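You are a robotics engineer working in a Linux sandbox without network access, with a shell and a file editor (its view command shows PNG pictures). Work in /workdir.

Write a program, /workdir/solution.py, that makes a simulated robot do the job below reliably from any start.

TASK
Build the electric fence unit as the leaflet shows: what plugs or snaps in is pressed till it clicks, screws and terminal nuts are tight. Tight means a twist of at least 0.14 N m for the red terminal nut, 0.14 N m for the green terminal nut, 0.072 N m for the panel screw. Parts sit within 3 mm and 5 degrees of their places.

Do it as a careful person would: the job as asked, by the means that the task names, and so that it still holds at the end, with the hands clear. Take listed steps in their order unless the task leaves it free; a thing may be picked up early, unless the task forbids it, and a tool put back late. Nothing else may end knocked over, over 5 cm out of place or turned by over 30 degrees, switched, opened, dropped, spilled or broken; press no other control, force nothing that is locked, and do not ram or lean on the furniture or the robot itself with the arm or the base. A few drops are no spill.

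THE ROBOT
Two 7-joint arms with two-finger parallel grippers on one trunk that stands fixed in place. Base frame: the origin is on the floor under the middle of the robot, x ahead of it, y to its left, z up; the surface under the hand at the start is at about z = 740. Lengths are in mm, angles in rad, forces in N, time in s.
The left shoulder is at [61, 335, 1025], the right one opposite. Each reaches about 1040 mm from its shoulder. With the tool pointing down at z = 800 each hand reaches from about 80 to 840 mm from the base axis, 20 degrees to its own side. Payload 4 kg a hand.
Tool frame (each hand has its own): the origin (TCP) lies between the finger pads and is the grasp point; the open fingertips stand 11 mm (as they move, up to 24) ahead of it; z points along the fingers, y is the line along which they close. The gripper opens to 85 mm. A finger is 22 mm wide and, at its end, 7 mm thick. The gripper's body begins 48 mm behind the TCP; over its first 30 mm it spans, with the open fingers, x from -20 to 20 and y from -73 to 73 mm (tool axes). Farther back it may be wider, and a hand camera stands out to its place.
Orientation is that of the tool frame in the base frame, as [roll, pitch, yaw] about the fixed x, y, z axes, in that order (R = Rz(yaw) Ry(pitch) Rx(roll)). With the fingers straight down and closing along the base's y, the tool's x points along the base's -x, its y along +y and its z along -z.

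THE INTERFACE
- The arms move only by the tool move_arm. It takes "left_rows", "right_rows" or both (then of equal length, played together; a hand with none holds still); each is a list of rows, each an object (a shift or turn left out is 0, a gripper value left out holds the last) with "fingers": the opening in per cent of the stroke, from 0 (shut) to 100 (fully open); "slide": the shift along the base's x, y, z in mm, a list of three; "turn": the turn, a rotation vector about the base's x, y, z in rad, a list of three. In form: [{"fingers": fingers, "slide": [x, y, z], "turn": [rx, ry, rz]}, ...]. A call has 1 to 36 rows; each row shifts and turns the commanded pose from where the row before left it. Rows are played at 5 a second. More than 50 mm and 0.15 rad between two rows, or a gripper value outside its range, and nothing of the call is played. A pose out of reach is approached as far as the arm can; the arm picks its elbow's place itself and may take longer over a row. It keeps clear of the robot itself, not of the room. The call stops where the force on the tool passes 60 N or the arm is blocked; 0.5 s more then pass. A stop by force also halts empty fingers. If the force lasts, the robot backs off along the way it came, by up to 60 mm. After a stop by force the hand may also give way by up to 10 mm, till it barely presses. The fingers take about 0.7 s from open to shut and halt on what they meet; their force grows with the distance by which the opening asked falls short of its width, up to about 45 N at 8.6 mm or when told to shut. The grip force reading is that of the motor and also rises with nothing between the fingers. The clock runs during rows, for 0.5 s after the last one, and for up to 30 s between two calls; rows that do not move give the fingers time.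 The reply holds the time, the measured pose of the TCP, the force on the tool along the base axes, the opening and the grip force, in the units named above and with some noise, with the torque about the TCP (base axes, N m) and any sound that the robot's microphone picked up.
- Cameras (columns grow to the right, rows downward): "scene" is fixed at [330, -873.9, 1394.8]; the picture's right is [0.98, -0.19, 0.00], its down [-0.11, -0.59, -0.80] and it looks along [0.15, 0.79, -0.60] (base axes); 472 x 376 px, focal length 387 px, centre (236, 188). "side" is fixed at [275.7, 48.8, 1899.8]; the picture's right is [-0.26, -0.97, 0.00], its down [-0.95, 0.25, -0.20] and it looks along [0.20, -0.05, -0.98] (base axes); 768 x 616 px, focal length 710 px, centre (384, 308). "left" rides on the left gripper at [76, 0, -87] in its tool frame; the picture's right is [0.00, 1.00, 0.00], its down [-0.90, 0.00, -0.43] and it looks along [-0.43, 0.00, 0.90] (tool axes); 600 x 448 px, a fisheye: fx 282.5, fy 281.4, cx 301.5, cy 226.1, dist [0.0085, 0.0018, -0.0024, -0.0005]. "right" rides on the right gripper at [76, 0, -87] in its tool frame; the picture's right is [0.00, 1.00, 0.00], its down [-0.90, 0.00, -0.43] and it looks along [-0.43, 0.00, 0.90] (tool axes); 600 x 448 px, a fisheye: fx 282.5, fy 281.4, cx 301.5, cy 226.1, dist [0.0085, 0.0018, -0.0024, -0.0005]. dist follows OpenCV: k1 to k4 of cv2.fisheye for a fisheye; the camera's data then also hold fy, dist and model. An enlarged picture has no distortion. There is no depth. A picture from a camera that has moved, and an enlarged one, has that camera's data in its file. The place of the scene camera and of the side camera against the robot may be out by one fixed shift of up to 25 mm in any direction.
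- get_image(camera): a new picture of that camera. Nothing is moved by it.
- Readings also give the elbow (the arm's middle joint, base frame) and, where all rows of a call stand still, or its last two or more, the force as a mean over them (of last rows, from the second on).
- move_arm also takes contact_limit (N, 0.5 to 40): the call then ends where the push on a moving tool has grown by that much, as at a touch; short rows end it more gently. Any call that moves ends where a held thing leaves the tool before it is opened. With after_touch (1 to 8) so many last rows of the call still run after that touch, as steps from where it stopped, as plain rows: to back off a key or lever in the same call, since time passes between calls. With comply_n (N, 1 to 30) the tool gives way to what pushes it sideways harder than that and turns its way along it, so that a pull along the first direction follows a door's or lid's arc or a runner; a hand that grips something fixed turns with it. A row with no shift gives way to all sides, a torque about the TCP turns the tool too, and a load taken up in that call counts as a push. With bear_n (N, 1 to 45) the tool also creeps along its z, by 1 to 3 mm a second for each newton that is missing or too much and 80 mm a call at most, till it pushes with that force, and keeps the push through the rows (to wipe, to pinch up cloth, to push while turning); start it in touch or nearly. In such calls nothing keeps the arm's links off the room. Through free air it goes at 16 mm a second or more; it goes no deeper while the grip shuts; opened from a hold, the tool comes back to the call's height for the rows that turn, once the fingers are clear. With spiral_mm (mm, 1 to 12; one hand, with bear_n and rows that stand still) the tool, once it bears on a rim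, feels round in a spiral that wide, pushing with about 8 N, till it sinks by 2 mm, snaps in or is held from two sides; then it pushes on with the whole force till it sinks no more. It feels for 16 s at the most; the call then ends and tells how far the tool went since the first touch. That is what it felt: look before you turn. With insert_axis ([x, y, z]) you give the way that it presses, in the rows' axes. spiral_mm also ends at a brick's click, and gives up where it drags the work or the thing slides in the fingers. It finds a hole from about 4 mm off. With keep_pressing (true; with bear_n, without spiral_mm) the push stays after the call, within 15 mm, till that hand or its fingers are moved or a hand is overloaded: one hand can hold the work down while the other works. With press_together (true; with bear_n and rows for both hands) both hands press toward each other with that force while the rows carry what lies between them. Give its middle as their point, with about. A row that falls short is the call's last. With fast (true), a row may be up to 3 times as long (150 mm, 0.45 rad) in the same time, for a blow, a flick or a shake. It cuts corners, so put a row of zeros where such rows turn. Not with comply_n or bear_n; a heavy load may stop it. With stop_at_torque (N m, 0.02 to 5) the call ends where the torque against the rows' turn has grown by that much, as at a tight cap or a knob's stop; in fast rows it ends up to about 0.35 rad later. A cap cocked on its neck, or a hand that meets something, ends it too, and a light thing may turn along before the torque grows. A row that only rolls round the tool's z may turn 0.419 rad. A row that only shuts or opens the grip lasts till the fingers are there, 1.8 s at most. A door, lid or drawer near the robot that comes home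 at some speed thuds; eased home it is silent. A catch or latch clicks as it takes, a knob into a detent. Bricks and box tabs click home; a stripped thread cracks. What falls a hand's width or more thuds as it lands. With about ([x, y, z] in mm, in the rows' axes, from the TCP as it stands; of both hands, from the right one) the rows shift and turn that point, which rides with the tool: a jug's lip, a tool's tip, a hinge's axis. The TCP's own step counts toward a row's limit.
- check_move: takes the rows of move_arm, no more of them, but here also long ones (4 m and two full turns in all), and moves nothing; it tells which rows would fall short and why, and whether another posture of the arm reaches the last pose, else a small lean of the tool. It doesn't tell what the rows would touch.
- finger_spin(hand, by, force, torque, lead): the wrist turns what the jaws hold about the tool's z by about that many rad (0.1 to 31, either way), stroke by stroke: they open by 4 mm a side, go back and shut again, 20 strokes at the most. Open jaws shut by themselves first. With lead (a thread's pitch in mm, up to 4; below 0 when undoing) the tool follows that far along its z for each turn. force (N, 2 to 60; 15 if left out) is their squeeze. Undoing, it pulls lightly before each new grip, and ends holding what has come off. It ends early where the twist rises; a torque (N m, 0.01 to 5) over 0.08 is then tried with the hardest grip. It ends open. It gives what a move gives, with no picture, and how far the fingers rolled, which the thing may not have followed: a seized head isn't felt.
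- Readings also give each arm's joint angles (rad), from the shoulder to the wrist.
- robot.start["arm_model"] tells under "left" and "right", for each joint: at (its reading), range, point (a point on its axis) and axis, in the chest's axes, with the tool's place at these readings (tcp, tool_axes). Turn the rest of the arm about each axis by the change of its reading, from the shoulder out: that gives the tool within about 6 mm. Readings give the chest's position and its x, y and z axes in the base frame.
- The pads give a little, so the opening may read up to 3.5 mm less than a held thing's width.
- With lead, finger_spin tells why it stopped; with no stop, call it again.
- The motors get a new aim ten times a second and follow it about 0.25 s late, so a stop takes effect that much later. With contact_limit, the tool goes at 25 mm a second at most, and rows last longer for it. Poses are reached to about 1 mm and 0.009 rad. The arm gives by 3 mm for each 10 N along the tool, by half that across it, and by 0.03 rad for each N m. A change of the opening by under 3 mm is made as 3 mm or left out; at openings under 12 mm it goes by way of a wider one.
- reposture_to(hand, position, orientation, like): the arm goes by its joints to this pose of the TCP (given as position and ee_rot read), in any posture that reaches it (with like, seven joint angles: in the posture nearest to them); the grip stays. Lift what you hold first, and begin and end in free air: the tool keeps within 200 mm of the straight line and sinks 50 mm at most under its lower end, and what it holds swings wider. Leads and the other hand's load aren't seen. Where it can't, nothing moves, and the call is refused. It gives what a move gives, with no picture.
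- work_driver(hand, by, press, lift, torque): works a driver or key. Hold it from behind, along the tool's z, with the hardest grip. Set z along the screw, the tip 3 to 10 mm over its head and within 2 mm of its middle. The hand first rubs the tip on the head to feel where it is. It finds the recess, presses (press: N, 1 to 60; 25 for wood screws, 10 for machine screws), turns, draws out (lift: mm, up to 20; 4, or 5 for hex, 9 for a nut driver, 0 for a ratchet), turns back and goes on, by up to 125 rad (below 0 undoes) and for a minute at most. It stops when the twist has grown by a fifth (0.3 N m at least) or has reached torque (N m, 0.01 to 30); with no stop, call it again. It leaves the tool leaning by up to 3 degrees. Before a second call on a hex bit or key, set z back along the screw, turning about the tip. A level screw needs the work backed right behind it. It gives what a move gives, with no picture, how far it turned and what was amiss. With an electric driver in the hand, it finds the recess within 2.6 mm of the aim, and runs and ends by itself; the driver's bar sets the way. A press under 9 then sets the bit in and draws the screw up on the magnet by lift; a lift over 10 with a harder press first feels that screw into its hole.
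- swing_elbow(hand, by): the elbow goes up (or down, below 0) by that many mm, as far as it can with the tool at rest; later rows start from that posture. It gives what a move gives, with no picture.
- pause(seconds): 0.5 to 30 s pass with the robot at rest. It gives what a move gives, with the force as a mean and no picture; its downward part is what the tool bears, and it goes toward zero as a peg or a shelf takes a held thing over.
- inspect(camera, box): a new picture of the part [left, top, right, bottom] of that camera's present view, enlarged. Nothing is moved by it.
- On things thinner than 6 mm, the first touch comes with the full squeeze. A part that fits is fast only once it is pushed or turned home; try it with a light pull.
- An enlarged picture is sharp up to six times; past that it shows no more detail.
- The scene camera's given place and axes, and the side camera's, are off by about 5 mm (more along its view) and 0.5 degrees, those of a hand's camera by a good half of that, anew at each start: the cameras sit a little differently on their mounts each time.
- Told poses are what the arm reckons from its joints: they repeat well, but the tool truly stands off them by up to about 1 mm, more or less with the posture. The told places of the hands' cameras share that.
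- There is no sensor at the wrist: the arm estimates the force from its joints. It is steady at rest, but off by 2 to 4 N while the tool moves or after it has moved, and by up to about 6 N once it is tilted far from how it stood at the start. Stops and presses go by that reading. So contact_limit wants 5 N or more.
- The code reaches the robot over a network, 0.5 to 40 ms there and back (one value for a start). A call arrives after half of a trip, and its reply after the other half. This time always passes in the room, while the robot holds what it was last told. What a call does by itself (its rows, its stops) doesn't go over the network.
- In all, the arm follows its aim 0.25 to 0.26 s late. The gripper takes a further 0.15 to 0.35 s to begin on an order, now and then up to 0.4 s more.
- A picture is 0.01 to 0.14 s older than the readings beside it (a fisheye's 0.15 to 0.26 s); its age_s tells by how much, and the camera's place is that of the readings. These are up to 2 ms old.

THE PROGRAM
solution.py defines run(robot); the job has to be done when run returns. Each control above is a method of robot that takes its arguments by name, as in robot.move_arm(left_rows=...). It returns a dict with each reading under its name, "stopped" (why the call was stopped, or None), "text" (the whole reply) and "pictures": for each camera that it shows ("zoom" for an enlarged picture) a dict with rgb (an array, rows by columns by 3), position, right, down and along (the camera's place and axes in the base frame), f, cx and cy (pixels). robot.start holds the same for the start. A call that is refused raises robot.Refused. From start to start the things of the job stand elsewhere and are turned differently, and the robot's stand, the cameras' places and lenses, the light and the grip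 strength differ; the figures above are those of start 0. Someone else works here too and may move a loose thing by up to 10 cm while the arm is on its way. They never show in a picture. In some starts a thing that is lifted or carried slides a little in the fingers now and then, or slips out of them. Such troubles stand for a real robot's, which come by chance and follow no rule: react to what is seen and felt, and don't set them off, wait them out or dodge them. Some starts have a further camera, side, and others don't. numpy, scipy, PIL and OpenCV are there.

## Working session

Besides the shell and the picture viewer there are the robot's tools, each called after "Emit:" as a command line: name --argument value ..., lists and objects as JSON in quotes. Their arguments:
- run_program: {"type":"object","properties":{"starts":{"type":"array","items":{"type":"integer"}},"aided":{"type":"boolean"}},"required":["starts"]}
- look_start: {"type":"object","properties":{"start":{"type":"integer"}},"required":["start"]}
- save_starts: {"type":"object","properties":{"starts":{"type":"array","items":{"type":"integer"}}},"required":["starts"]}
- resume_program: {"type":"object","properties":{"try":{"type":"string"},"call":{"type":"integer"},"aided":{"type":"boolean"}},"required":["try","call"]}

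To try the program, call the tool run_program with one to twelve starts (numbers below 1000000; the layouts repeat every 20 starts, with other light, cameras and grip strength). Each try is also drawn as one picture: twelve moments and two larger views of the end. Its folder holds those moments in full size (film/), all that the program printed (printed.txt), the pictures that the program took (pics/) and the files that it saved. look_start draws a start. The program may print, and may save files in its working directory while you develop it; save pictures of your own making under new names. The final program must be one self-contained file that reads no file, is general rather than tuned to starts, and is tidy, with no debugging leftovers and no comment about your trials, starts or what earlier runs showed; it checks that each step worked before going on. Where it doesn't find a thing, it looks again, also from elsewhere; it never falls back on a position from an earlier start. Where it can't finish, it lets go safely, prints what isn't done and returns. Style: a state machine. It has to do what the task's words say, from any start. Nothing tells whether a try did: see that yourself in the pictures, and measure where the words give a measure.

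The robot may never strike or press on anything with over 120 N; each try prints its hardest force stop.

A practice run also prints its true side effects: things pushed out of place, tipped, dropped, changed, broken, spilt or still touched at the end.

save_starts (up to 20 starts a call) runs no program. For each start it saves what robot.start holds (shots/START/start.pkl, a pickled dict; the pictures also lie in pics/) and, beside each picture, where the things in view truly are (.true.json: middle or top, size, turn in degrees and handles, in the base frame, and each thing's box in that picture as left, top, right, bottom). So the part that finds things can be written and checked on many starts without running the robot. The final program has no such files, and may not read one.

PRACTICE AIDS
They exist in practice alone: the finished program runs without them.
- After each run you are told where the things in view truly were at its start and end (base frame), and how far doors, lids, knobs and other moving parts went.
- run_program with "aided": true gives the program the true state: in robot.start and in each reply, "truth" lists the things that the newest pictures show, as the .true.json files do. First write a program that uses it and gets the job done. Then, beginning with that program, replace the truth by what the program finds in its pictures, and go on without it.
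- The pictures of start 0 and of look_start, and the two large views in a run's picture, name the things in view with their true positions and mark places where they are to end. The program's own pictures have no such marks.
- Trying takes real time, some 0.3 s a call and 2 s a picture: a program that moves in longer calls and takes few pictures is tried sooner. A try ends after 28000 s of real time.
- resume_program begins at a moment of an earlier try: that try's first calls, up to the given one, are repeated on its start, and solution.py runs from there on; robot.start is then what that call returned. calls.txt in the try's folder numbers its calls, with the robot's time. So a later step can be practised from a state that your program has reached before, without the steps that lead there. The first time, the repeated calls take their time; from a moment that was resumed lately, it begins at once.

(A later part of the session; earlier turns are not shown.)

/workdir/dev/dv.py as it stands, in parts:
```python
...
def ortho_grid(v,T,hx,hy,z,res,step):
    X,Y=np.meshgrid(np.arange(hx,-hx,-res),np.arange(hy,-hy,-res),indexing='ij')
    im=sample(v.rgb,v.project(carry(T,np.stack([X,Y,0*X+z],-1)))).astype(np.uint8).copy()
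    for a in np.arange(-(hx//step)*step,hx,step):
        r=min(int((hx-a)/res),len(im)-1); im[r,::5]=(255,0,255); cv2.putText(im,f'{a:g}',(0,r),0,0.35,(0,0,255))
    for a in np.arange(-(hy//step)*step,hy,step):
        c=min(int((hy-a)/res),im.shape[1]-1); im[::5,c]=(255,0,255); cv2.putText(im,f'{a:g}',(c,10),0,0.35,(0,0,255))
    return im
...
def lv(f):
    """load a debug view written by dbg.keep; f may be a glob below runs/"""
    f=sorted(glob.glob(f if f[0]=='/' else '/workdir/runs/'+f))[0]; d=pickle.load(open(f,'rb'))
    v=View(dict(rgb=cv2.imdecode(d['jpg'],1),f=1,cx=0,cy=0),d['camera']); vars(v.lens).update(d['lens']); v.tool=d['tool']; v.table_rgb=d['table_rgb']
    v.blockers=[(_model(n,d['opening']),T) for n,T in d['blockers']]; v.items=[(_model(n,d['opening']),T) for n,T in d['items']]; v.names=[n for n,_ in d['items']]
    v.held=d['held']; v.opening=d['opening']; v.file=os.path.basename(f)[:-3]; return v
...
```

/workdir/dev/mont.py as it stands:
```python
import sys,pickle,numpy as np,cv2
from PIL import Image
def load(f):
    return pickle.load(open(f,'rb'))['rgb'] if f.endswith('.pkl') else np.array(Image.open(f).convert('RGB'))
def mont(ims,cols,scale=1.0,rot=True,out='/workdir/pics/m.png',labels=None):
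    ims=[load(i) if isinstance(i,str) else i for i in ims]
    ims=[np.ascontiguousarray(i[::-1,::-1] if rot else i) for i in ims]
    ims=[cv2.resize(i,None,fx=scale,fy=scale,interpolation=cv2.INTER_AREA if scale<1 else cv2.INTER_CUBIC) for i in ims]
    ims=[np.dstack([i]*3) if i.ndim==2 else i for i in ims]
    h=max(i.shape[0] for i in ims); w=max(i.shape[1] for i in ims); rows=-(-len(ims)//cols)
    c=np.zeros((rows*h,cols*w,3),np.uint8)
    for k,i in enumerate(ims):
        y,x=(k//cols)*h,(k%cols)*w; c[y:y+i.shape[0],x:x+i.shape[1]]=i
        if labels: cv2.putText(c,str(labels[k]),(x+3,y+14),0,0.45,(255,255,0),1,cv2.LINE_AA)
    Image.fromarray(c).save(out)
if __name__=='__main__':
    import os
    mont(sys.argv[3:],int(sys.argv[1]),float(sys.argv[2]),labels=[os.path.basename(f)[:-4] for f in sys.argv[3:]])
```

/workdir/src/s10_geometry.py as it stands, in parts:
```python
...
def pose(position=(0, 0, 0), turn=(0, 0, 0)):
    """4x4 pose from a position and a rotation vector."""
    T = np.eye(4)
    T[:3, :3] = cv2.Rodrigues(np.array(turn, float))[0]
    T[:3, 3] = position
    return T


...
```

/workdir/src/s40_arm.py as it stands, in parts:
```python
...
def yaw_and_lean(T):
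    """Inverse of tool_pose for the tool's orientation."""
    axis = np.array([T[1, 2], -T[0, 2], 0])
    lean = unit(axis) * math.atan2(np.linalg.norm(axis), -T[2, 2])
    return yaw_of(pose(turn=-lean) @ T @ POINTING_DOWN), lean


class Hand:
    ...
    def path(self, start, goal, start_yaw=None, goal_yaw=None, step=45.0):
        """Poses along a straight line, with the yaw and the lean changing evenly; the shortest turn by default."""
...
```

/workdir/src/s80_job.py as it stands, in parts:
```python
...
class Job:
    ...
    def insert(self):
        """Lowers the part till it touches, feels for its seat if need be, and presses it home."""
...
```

View /workdir/pics/m.png

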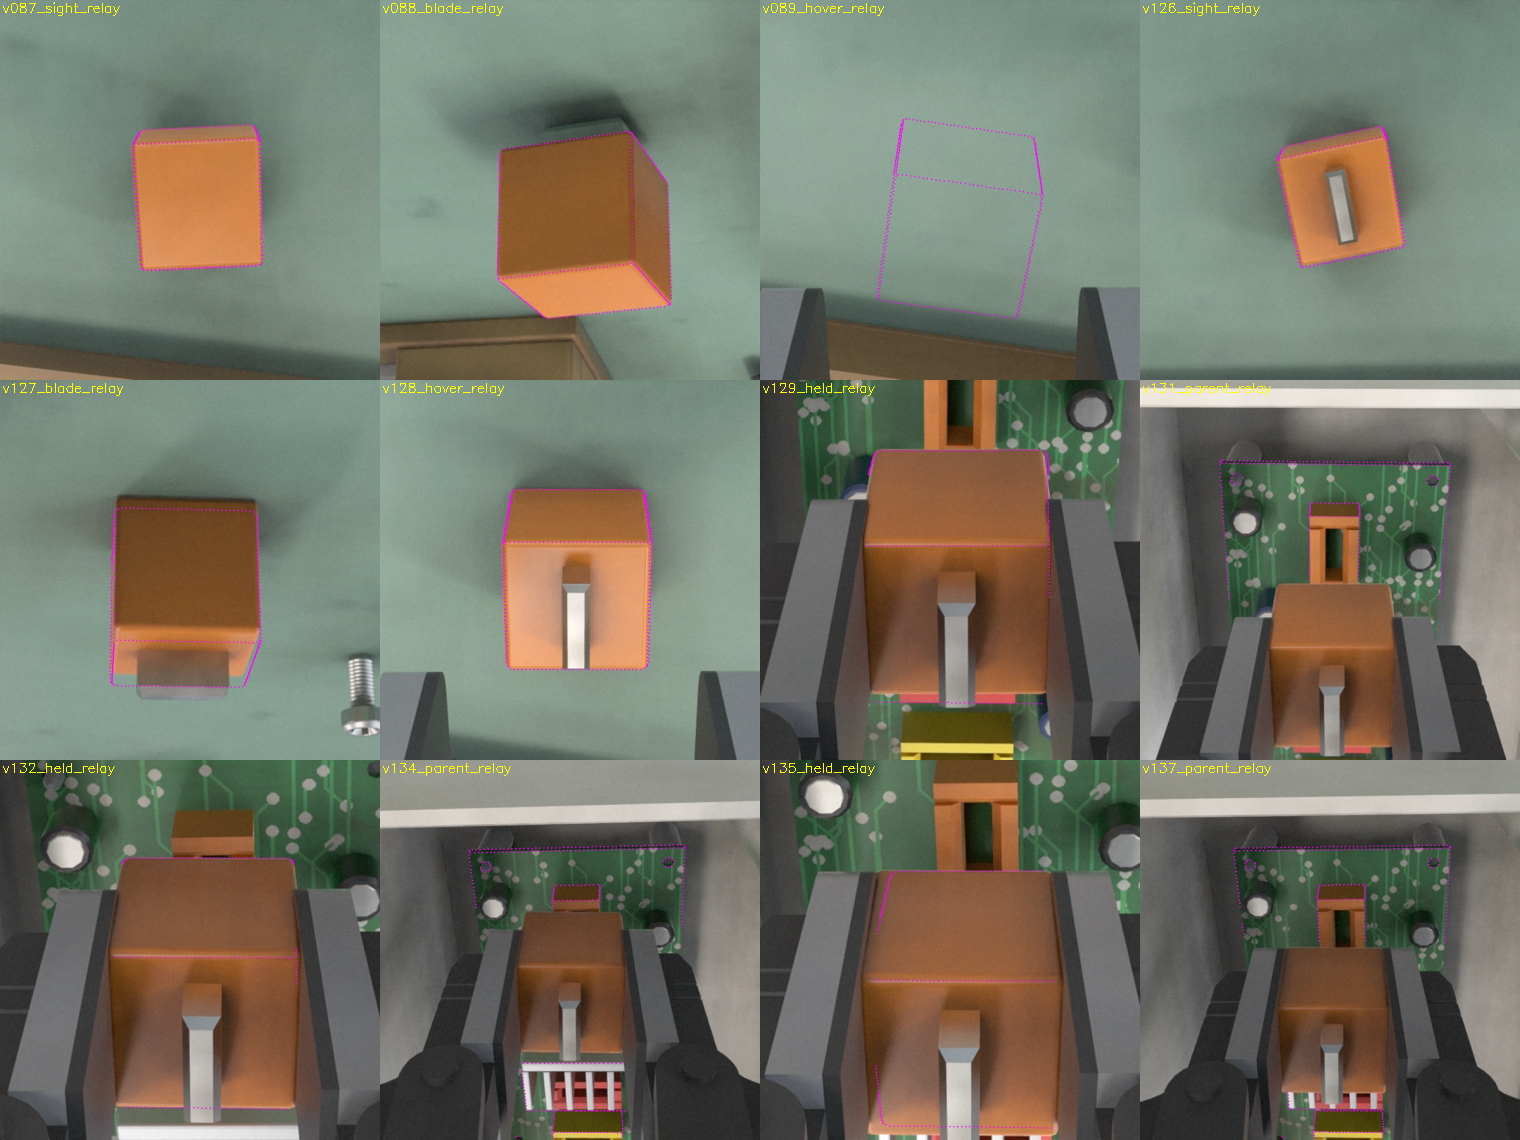

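```bash
cd /workdir; sed -n '/^310 == choose relay/,/^322/p' runs/024_start23/log.txt | cut -c1-200; grep 'stock relay' runs/024_start23/log.txt; ls runs/024_start23/film; cat runs/024_start23/printed.txt; python3 - <<'EOF'
import sys; sys.path.insert(0,'dev')
from dv import *
for n in (87,88,89,126):
    v=lv(f'024_start23/v{n:03d}_*'); print(n, v.tool[:3,3], v.eye, v.items[0][1][:3,3], yaw_and_lean(v.tool))
EOF
```

```text
310 == choose relay [real 577]
310 == sight relay
      ~312.5 r [ 381.3 -291.7  884.9] F [-1.2 -0.8  0.2] w 85.2 tw 0.0 q7 -0.532 
312   sight [ 0.19  0.39 -0.17] 0.9 0.9
312 == orient relay
      ~316.5 r [ 409.8 -370.4  821.9] F [ 0.4 -1.4 -1.6] w 85.2 tw -1.1 q7 -1.018 
316   blade -13.5
316 == prepare relay
316   holds 249 60 60
316   plan right direct cost 0.2 grasp 0.0 22 lean [ 0.01 -0.04  0.  ] [-0. -0.  0.]
316 == approach relay
      ~320.6 r [ 422.  -285.9  823.3] F [ 0.  -2.2 -0.7] w 30.1 tw 0.0 q7 -0.583 
321   hover [-2.51 -0.86 -0.  ] -9.0 0.0
321 SETBACK the relay is no longer where it was
321 == recover relay
      ~321.7 r [ 421.9 -285.8  823.2] F [-0.1 -2.  -0.8] w 30.1 tw 0.0 q7 -0.583 
      ~322.4 r [ 422.  -285.8  823.2] F [-0.3 -2.1 -0.9] w 30.1 tw 0.0 q7 -0.583 
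322 == survey relay
94 stock relay [ 421.81 -286.22  739.65] 9 0.81
359 stock relay [ 432.14 -339.31  739.74] 7 0.49
00_0s.png
01_28s.png
02_52s.png
03_77s.png
04_110s.png
05_138s.png
06_166s.png
07_207s.png
08_271s.png
09_342s.png
10_425s.png
11_507s.png
approach: the relay is no longer where it was
insert: the relay does not go into its seat
carry: the hand was stopped over the relay's seat: stopped in row 23 (right hand): the force on the tool changed by as much as was asked; the commanded pose now lies on the row's line, as far along as the tool got
carry: the hand was stopped over the relay's seat: stopped in row 8 (right hand): the force on the tool changed by as much as was asked; the commanded pose now lies on the row's line, as far along as the tool got
carry: the hand was stopped over the relay's seat: stopped in row 7 (right hand): the force on the tool changed by as much as was asked; the commanded pose now lies on the row's line, as far along as the tool got
carry: the hand was stopped over the relay's seat: stopped in row 8 (right hand): the force on the tool changed by as much as was asked; the commanded pose now lies on the row's line, as far along as the tool got
Not fitted: relay, red fuse, yellow fuse, panel, screw, screw, red rocker, black rocker, black rocker, black rocker, knob, lamp, display, red nut, green nut.
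87 [ 381.3 -291.7  884.9] [ 454.19 -283.87  967.09] [ 422.01 -285.83  739.48] (-3.014829540124998, array([ 0., -0.,  0.]))
88 [ 409.8 -370.4  821.9] [ 392.79 -478.73  832.21] [ 422.04 -284.73  739.21] (1.4227252106829718, array([ 0.74, -0.1 ,  0.  ]))
89 [ 422.  -285.9  823.3] [ 494.45 -275.13  905.55] [ 419.5  -286.69  739.48] (-2.973715205577059, array([ 0.01, -0.  ,  0.  ]))
126 [ 390.3 -338.3  884.2] [ 463.9  -340.72  966.1 ] [ 432.33 -339.56  734.96] (3.126861675323967, array([ 0., -0.,  0.]))
```

View /workdir/runs/024_start23/film.png

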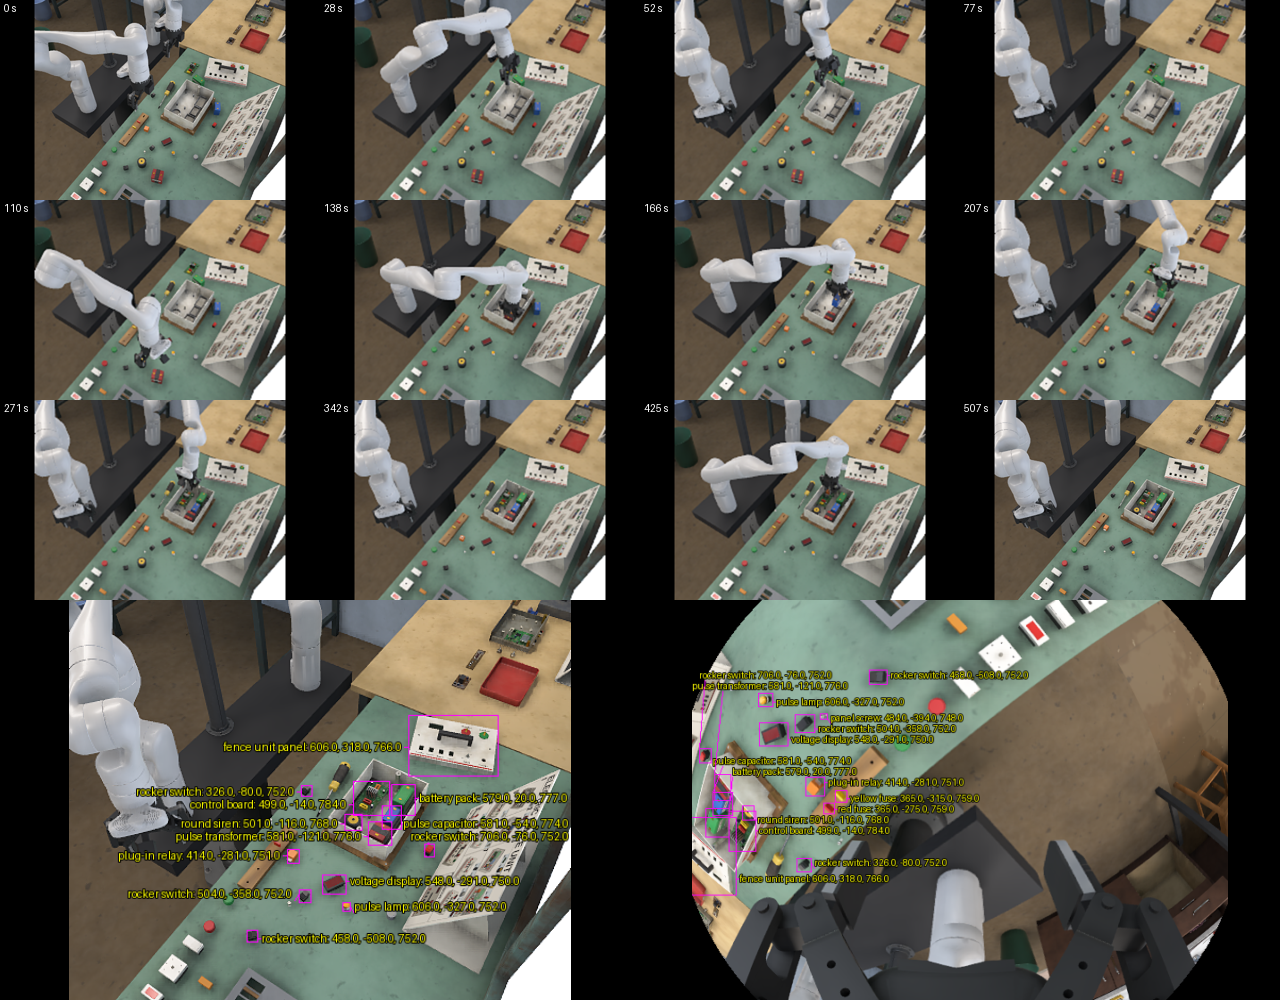

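```bash
cd /workdir; sed -n '/^548 /,/^1174/p' runs/024_start30/log.txt | cut -c1-420; ls runs/024_start30 | grep -i screw | grep -v survey
```

```text
548   in hand [ 0.96 -0.34  0.86] size cue 2.18 turn [-0.6   0.37 -0.01] 0.98
548   parent [ 1.22  0.47 -0.31] 0.15 0.83
      ~549.4 l [691.5  57.3 879.4] F [0.9 0.4 0.2] w 8.8 tw -0.1 q7 0.112 
      ~550.7 l [690.8  58.1 880.4] F [ 3.3  1.4 -0.3] w 8.8 tw -0.1 q7 0.108 
      ~552.0 l [691.3  57.8 879.6] F [ 2.9  1.8 -0.9] w 8.8 tw -0.1 q7 0.113 
552 == insert screw
      ~555.1 l [691.   57.3 855.5] F [ 0.2 -0.6  3.4] w 8.8 tw -0.1 q7 0.112 
555   touch 0.2 True
      ~556.8 l [691.   57.2 855.4] F [-0.7 -0.4  6.1] w 8.8 tw -0.1 q7 0.112 
557   pressed 0.1 0 [-0.17 -0.53  0.08]
557 == release screw
      ~558.3 l [691.   57.2 855.3] F [ 2.1 -1.5 -1.3] w 14.3 tw -0.1 q7 0.112 
      ~559.6 l [691.4  57.3 884.2] F [ 2.2  0.4 -0.6] w 14.3 tw -0.1 q7 0.113 
560 == tighten screw
      ~560.7 l [691.3  57.8 895.3] F [ 1.9 -0.5 -0.3] w 17.5 tw -0.0 q7 0.016 
561   parent [-0.13 -0.05  0.58] 0.18 0.89
      ~562.3 l [690.8  57.5 895. ] F [ 2.6  1.3 -1.8] w 17.5 tw 0.0 q7 0.007 
      ~563.6 l [691.5  58.2 895.4] F [ 2.4  0.8 -1.4] w 17.5 tw -0.0 q7 0.016 
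      ~564.9 l [690.8  57.9 894.9] F [ 1.1 -0.8 -1.6] w 17.5 tw -0.0 q7 0.014 
      ~568.7 l [691.9  57.3 851.4] F [ 1.7 -0.5  0.8] w 17.5 tw 0.0 q7 0.012 {'stopped': "stopped in row 15 (left hand): the force on the tool changed by as much as was asked; the commanded pose now lies on the row's line, as far along as the tool got", 'stopped in row 15 (left hand)': "the force on the tool changed by as much as was asked; the commanded pose now lies on the row's line, as far along as the tool got"}
569   panel felt 1.5
      ~569.4 l [691.4  57.4 854.5] F [ 2.7 -0.8  0.4] w 17.5 tw 0.0 q7 0.012 
      ~570.7 l [691.5  57.2 855. ] F [ 3.2 -1.3  0.7] w 8.8 tw 0.0 q7 0.012 
      ~572.4 l [691.5  57.2 854.9] F [ 0.8 -0.2  5.6] w 8.8 tw 0.0 q7 0.012 
      ~633.0 l [690.6  57.8 853. ] F [ 0.9  0.1 -0.9] w 15.0 tw -2.8 q7 2.672 {'fingers rolled': 15.359, 'strokes': 6}
633   spin 0.8 15.359 15.4 over lowest 0.8
      ~703.6 l [690.6  57.9 852.6] F [ 3.   0.1 -0.7] w 14.3 tw -2.8 q7 2.665 {'fingers rolled': 15.708, 'strokes': 6}
704   spin 0.27 15.708 31.1 over lowest 0.4
      ~790.1 l [689.9  57.7 851.8] F [ 2.   0.3 -0.1] w 14.3 tw -0.8 q7 0.794 {'fingers rolled': 10.629, 'strokes': 9}
790   spin 0.13 10.629 41.7 over lowest -0.4
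      ~851.6 l [689.9  58.  852.2] F [ 2.3  0.6 -0.8] w 14.3 tw -1.6 q7 1.468 {'stopped': 'the twist at the wrist rose to the torque asked for', 'fingers rolled': 6.545, 'strokes': 7}
852   spin 0.02 6.545 48.2 over lowest 0.0
      ~924.8 l [689.7  57.5 851.8] F [ 2.5  0.6 -0.5] w 14.3 tw -1.0 q7 0.922 {'fingers rolled': 12.008, 'strokes': 7}
925   spin 0.02 12.008 60.2 over lowest -0.4
      ~972.0 l [689.8  57.3 851.7] F [ 1.7 -0.2 -0.7] w 14.7 tw -0.9 q7 0.892 {'stopped': 'the twist at the wrist rose to the torque asked for', 'fingers rolled': 7.208, 'strokes': 5}
972   spin 0.02 7.208 67.5 over lowest -0.5
      ~1034.7 l [690.2  57.4 851.8] F [ 1.7  0.1 -1.5] w 14.3 tw 3.0 q7 3.058 {'fingers rolled': 11.345, 'strokes': 6}
1035   spin 0.02 11.345 78.8 over lowest -0.4
      ~1113.0 l [690.1  58.8 852.2] F [ 1.6 -0.2 -1.6] w 14.7 tw -2.1 q7 1.934 {'fingers rolled': 8.029, 'strokes': 8}
1113   spin 0.02 8.029 86.8 over lowest 0.0
      ~1172.7 l [689.3  57.6 851.9] F [ 0.7  1.  -0.2] w 15.7 tw 1.4 q7 -1.309 {'stopped': 'the twist at the wrist rose to the torque asked for', 'fingers rolled': 5.445, 'strokes': 6}
1173   spin 0.02 5.445 92.3 over lowest -0.3
1173 SETBACK the screw does not get tight
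1173 == recover screw
      ~1173.6 l [689.3  57.6 851.9] F [ 0.7  0.9 -0.2] w 15.7 tw 1.4 q7 -1.309 
      ~1174.3 l [689.3  57.6 851.9] F [ 0.8  1.  -0.2] w 15.7 tw 1.4 q7 -1.309 
1174 == survey screw
v116_sight_screw.vw
v117_hover_screw.vw
v118_held_screw.vw
v119_parent_screw.vw
v120_parent_screw.vw
v121_parent_screw.vw
v122_parent_screw.vw
v159_sight_screw.vw
v160_hover_screw.vw
v161_held_screw.vw
v162_parent_screw.vw
v163_parent_screw.vw
v164_parent_screw.vw
v165_parent_screw.vw
```

```bash
cd /workdir; sed -n '/== choose screw/,/== choose redrocker\|== choose red rocker/p' runs/024_start20/log.txt | grep -E 'spin|felt|touch|pressed|plan|tighten|parent|verify|rolled' | cut -c1-330
```

```text
642   plan right direct cost 0.7 grasp 0.0 9 lean [-0.    0.01  0.  ] [-0.03 -0.    0.  ]
659   parent [ 0.52 -0.28  0.31] -0.33 0.89
664   touch 0.4 True
666   pressed 0.4 0 [-0.68  0.24  0.4 ]
668 == tighten screw
670   parent [-0.47 -0.28 -0.01] -0.31 0.87
678   panel felt 1.6
      ~742.5 r [589.9  57.7 853. ] F [ 1.5 -0.3  1.4] w 14.3 tw -2.8 q7 -2.613 {'fingers rolled': 15.359, 'strokes': 6}
742   spin 0.8 15.359 15.4 over lowest 1.0
      ~813.4 r [589.9  57.4 851.8] F [ 0.8  0.1 -0.2] w 14.3 tw -3.0 q7 -2.758 {'fingers rolled': 15.882, 'strokes': 6}
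813   spin 0.33 15.882 31.2 over lowest -0.2
      ~871.2 r [590.2  57.7 851.5] F [ 0.5 -1.   1.1] w 14.3 tw 0.1 q7 0.08 {'stopped': 'the twist at the wrist rose to the torque asked for', 'fingers rolled': 6.109, 'strokes': 6}
871   spin 0.02 6.109 37.4 over lowest -0.5
      ~882.5 r [590.6  57.9 851.7] F [1.5 0.2 1.3] w 14.3 tw -0.0 q7 -0.04 {'stopped': 'the twist at the wrist rose to the torque asked for', 'fingers rolled': 0.035, 'strokes': 2}
882   spin 0.02 0.035 37.4 over lowest -0.3
886 == verify screw
887   parent [ 0.14 -0.11  0.66] -0.29 0.84
887   verify screw [-0.76  0.17  0.  ] [ 0.   -0.01 -0.  ] 0.91
890   plan right direct cost 0.3 grasp 0.0 9 lean [ 0.01 -0.    0.  ] [-0.  0.  0.]
906   parent [-0.14  0.06  0.17] -0.33 0.83
914   touch 0.5 True
915   pressed 0.5 0 [0.84 0.19 0.53]
918 == tighten screw
920   parent [-0.1  -0.09 -0.01] -0.39 0.86
923   panel felt 1.7
      ~988.5 r [ 589.5 -158.5  853.2] F [0.8 0.3 0.8] w 14.3 tw 3.0 q7 -2.869 {'fingers rolled': 15.882, 'strokes': 6}
988   spin 0.8 15.882 15.9 over lowest 1.2
      ~1058.8 r [ 589.5 -158.4  851.9] F [ 0.2  1.2 -0.6] w 14.3 tw 3.0 q7 -2.875 {'fingers rolled': 15.708, 'strokes': 6}
1059   spin 0.4 15.708 31.6 over lowest -0.1
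      ~1106.4 r [ 589.5 -158.2  851.6] F [ 3.5  0.2 -0.8] w 14.3 tw -0.5 q7 -0.438 {'stopped': 'the twist at the wrist rose to the torque asked for', 'fingers rolled': 6.301, 'strokes': 5}
1106   spin 0.02 6.301 37.9 over lowest -0.4
      ~1117.6 r [ 589.5 -158.2  851.7] F [ 0.  -0.4 -0.4] w 14.3 tw -0.6 q7 -0.508 {'stopped': 'the twist at the wrist rose to the torque asked for', 'fingers rolled': 0.035, 'strokes': 2}
1118   spin 0.02 0.035 37.9 over lowest -0.3
1121 == verify screw
1122   parent [0.19 0.28 0.4 ] -0.37 0.84
1122   verify screw [0.59 0.1  0.  ] [ 0.02 -0.11  0.  ] 0.91
```

```bash
cd /workdir; ls pics | head -60; ls runs; ls runs/00[2-5]*/pics | head -60
```

```text
a.png
b.png
m.png
m1.png
m2.png
m3.png
002_start1
003_start0
004_start0
005_start0
006_start0
007_start0
007_start1
008_start0
009_start0
010_start0
011_start0
012_start0
013_start0
014_start0
015_start0
016_start0
017_start0
018_start0
019_start0
020_start20
020_start26
021_start21
021_start22
021_start23
021_start24
021_start25
021_start27
021_start28
021_start29
021_start30
022_start20
023_start0
024_start20
024_start23
024_start30
runs/002_start1/pics:
000_left.json
000_left.png
000_right.json
000_right.png
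000_scene.json
000_scene.png
000_side.json
000_side.png

runs/003_start0/pics:
000_left.json
000_left.png
000_right.json
000_right.png
000_scene.json
000_scene.png
000_side.json
000_side.png
001_zoom.json
001_zoom.png
002_zoom.json
002_zoom.png
003_zoom.json
003_zoom.png
004_zoom.json
004_zoom.png
005_zoom.json
005_zoom.png
006_zoom.json
006_zoom.png

runs/004_start0/pics:
000_left.json
000_left.png
000_right.json
000_right.png
000_scene.json
000_scene.png
000_side.json
000_side.png
003_right.json
003_right.png
004_zoom.json
004_zoom.png
006_right.json
006_right.png
007_zoom.json
007_zoom.png
008_zoom.json
008_zoom.png
009_zoom.json
009_zoom.png
010_zoom.json
010_zoom.png
011_zoom.json
011_zoom.png
012_zoom.json
012_zoom.png
014_zoom.json
```

```bash
cd /workdir; python3 dev/mont.py 4 0.55 runs/004_start0/pics/*_zoom.png runs/003_start0/pics/00[1-3]_zoom.png; python3 -c "
from PIL import Image; print(Image.open('pics/m.png').size)"
```

```text
(1688, 1356)
```

View /workdir/pics/m.png

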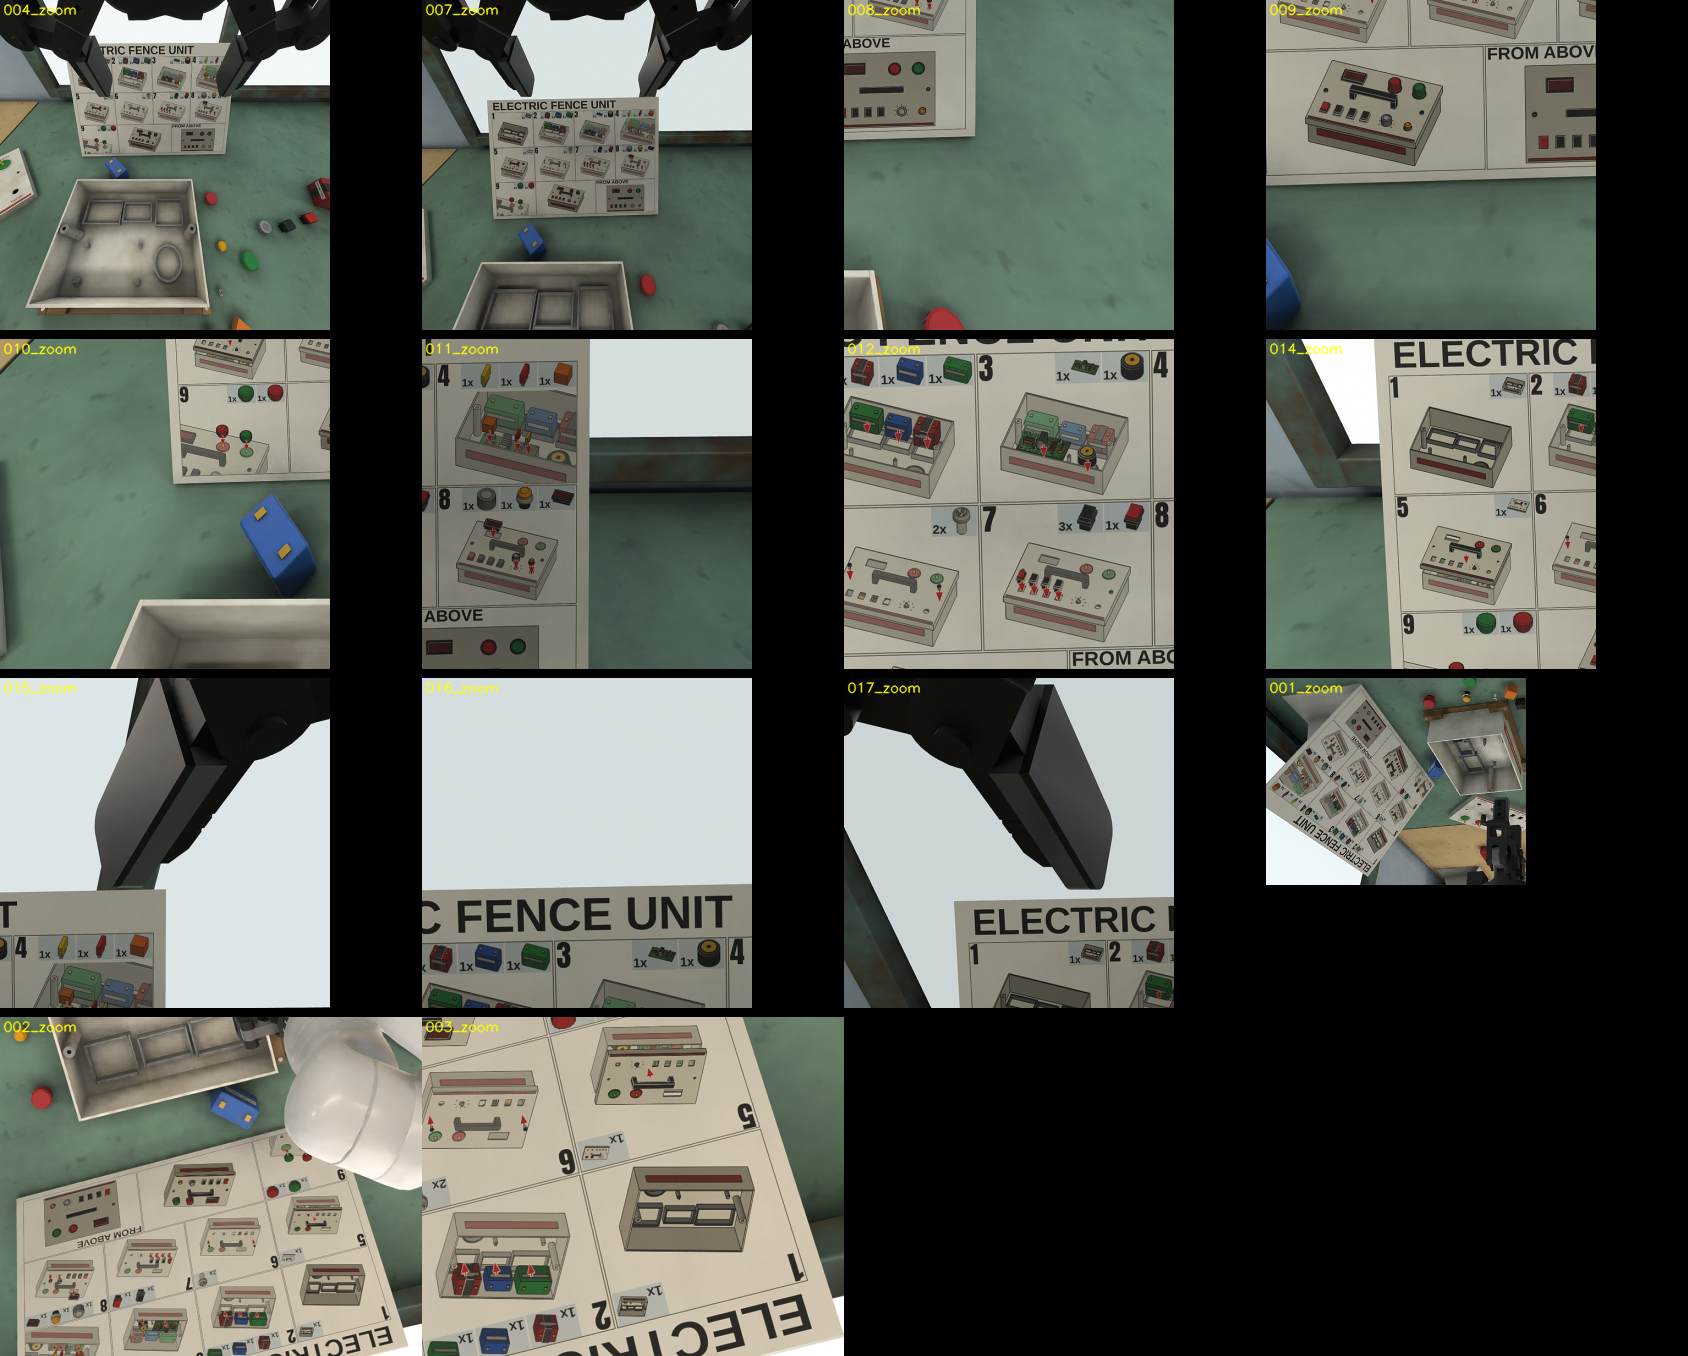

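```bash
cd /workdir; for s in 20 23 30; do echo "--- $s"; grep -v '^      ~' runs/024_start$s/log.txt | grep -E 'calibrated|SETBACK|housing|parent|verify [a-z]+ \[|touch|pressed|choose' | sed -n '1,/choose relay/p' | cut -c1-130; done; ls runs/024_start20 | grep -E 'calib|parent_(trans|capa|batt|board|siren)' | tr '\n' ' '
```

```text
--- 20
15 housing (array([586.91, -52.45, 740.67]), -0.17817332460330734) 0.6820652173913043
30 calibrated [590.14 -49.93 740.12] -0.09129360713951734 [ 81.03  -1.88 -87.61] 0.27
54 calibrated [590.19 -49.86 740.02] -0.044827195299319306 [ 76.12   1.06 -87.98] 2.37
54 SETBACK the left camera's views of the housing differ by 2.4 mm
68 housing (array([590.08, -49.88, 741.31]), -0.37848890704245913) 0.6920980926430518
83 calibrated [590.32 -49.82 740.13] -0.06480391500821721 [ 81.08  -1.85 -87.48] 0.37
107 calibrated [590.24 -49.86 740.04] -0.0244862753866965 [ 76.33   0.95 -88.05] 2.47
107 SETBACK the left camera's views of the housing differ by 2.5 mm
121 housing (array([590.02, -49.68, 741.33]), -0.38583292718540924) 0.667574931880109
136 calibrated [590.29 -49.89 740.1 ] -0.042491903283890346 [ 80.89  -2.05 -87.48] 0.2
160 calibrated [590.37 -49.93 739.91] 0.13637160917084584 [ 76.24  -0.01 -88.31] 0.5
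202 == choose transformer [real 346]
242   parent [-3.04 -0.16  0.25] 0.03 0.74
250   touch 14.8 False
256   pressed -0.7 0 [ 1.75 -1.14 -0.68]
262   parent [ 2.38 -0.36  0.14] -0.07 0.68
262   verify transformer [ 0.43 -0.71  0.19] [-0.17 -0.36 -0.4 ] 0.81
262 == choose capacitor [real 454]
280   parent [-0.17  0.11  0.17] -0.14 0.79
290   touch -0.3 True
292   pressed -0.3 0 [-0.02  0.32 -0.34]
297   parent [ 0.19 -1.   -0.46] -0.23 0.82
297   verify capacitor [-0.16  1.23  1.  ] [0.53 0.05 0.06] 0.98
297 == choose battery [real 527]
323   parent [-0.07 -0.13  0.05] -0.03 0.77
330   touch 14.4 False
338   pressed -1.6 0 [ 1.31  3.11 -1.56]
343   parent [0.8  0.57 0.26] -0.15 0.79
343   verify battery [ 0.06  2.03 -0.55] [-0.4   0.04  0.07] 0.98
343 == choose board [real 596]
366   parent [-0.34  0.04 -0.28] -0.16 0.88
373   touch -0.7 True
375   pressed -0.8 0 [ 0.27 -0.07 -0.85]
379   parent [-0.16 -0.03 -0.33] -0.14 0.83
379   verify board [ 0.41 -0.01 -0.53] [ 0.07  0.06 -0.06] 0.84
379 == choose siren [real 632]
402   parent [ 0.18  0.57 -0.07] -0.14 0.83
411   touch 5.9 False
431   pressed -7.2 0 [-0.34 -0.58 -7.22]
437   parent [-0.53 -0.21 -0.29] 0.01 0.79
437   verify siren [ 0.42 -0.53 -0.62] [ 0.03 -0.16  0.  ] 0.95
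437 == choose relay [real 694]
--- 23
14 housing (array([539.68, -46.05, 741.43]), 0.4207097740734339) 0.7018970189701897
28 calibrated [539.81 -49.84 740.09] 0.10798962577691958 [ 73.7    1.14 -81.84] 0.2
52 calibrated [539.81 -50.26 740.18] -0.07146787900346757 [ 75.73  -0.45 -81.25] 0.37
94 == choose transformer [real 196]
128   parent [-0.2   0.51 -0.17] 0.13 1.0
138   touch -0.9 True
139   pressed -0.9 0 [ 0.43  0.22 -0.93]
145   parent [ 0.12  0.11 -0.  ] 0.07 1.0
145   verify transformer [ 0.13  0.42 -0.27] [ 0.05  0.17 -0.04] 0.83
145 == choose capacitor [real 271]
163   parent [ 0.04 -0.2  -0.24] 0.13 1.0
173   touch 0.9 True
175   pressed 0.9 0 [ 0.16 -0.35  0.92]
180   parent [ 0.16 -0.05 -0.04] 0.16 1.0
180   verify capacitor [ 0.04 -0.05  1.65] [ 0.52  0.12 -0.19] 0.98
180 == choose battery [real 322]
204   parent [-0.14 -0.76  0.18] -0.11 0.99
212   touch 12.8 False
232   pressed -1.1 0 [-1.55  4.5  -1.14]
237   parent [-0.22  0.7  -0.03] -0.09 1.0
237   verify battery [-1.46  2.97 -0.55] [0.14 0.09 0.03] 0.95
237 == choose board [real 440]
257   parent [ 0.01  0.23 -0.15] -0.07 1.0
266   touch -0.2 True
267   pressed -0.2 0 [ 0.22  0.08 -0.2 ]
272   parent [ 0.13 -0.12 -0.47] -0.08 1.0
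272   verify board [-0.27  0.32 -0.54] [ 0.06  0.   -0.42] 0.85
272 == choose siren [real 514]
297   parent [-0.15  0.57 -0.15] 0.18 1.0
306   touch 0.5 True
310   parent [ 0.08 -0.03 -0.49] 0.18 1.0
310   verify siren [ 0.48  0.87 -0.41] [-0.02  0.02 -0.  ] 0.97
310 == choose relay [real 577]
--- 30
14 housing (array([689.33, -47.59, 742.41]), 0.03546868802985769) 0.8402457757296466
28 calibrated [690.36 -49.51 740.1 ] 0.09278099630056397 [ 75.29   0.94 -83.83] 0.5
52 calibrated [689.87 -50.16 740.1 ] 0.24172301399846785 [ 77.59   0.1  -82.37] 0.23
94 == choose transformer [real 196]
127   parent [ 0.47  0.19 -0.09] 0.11 0.87
138   touch -0.8 True
140   pressed -0.8 0 [-0.11  0.3  -0.85]
145   parent [0.11 0.06 0.09] 0.11 0.83
145   verify transformer [-0.14  0.15  0.06] [-0.15  0.09 -0.44] 0.77
145 == choose capacitor [real 269]
166   parent [-0.15  0.84  0.02] 0.11 0.85
173   touch -0.4 True
178   parent [-0.12  0.09  0.03] 0.09 0.8
178   verify capacitor [-1.14  0.02  0.38] [ 0.36  0.16 -0.02] 1.0
178 == choose battery [real 315]
201   parent [-0.39 -1.08  0.37] 0.14 0.99
210   touch 14.6 False
217   pressed -1.3 0 [ 0.33  0.93 -1.28]
222   parent [-0.18 -0.31  0.28] 0.25 0.98
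222   verify battery [-0.27  1.13 -0.45] [ 0.11  0.21 -0.06] 0.98
222 == choose board [real 396]
242   parent [0.15 0.61 0.01] 0.22 0.98
249   touch -0.4 True
250   pressed -0.5 0 [ 1.03  0.22 -0.55]
255   parent [-0.05 -0.13  0.15] 0.25 0.98
255   verify board [ 0.52  0.17 -0.4 ] [ 0.07  0.13 -0.04] 0.88
255 == choose siren [real 466]
281   parent [ 0.35  0.04 -0.28] 0.18 0.99
289   touch -0.1 True
294   parent [ 0.45  0.01 -0.1 ] 0.15 0.99
294   verify siren [-0.42 -0.56 -0.74] [-0.03  0.11 -0.  ] 0.99
294 == choose relay [real 541]
v003_calib_transformer.vw v004_calib_transformer.vw v005_calib_transformer.vw v006_calib_transformer.vw v007_calib_transformer.vw v008_calib_transformer.vw v009_calib_transformer.vw v010_calib_transformer.vw v013_calib_transformer.vw v014_calib_transformer.vw v015_calib_transformer.vw v016_calib_transformer.vw v017_calib_transformer.vw v018_calib_transformer.vw v019_calib_transformer.vw v020_calib_transformer.vw v023_calib_transformer.vw v024_calib_transformer.vw v025_calib_transformer.vw v026_calib_transformer.vw v027_calib_transformer.vw v028_calib_transformer.vw v029_calib_transformer.vw v030_calib_transformer.vw v070_parent_transformer.vw v071_parent_transformer.vw v072_parent_transformer.vw v073_parent_transformer.vw v078_parent_capacitor.vw v079_parent_capacitor.vw v080_parent_capacitor.vw v081_parent_capacitor.vw v086_parent_battery.vw v087_parent_battery.vw v088_parent_battery.vw v089_parent_battery.vw v094_parent_board.vw v095_parent_board.vw v096_parent_board.vw v097_parent_board.vw v102_parent_siren.vw v103_parent_siren.vw v104_parent_siren.vw v105_parent_siren.vw 
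```

```bash
cd /workdir; cat > /tmp/a.py <<'EOF'
import sys; sys.path.insert(0,'/workdir/dev')
from dv import *
from PIL import Image
ims=[]
for s in (23,30,20):
    fs=sorted(glob.glob(f'/workdir/runs/024_start{s}/v*calib*'))[-8:]
    for f in (fs[0],fs[4]):
        v=lv(f); T=v.items[0][1]
        im=ortho_grid(v,T@pose((40,0,0)),40,120,22.5,0.16,10)
        ims.append((255*(im/255.)**0.9).astype(np.uint8))
Image.fromarray(np.vstack(ims[:4])).save('/workdir/pics/m.png')
EOF
python3 /tmp/a.py
```

```text
(no output)
```

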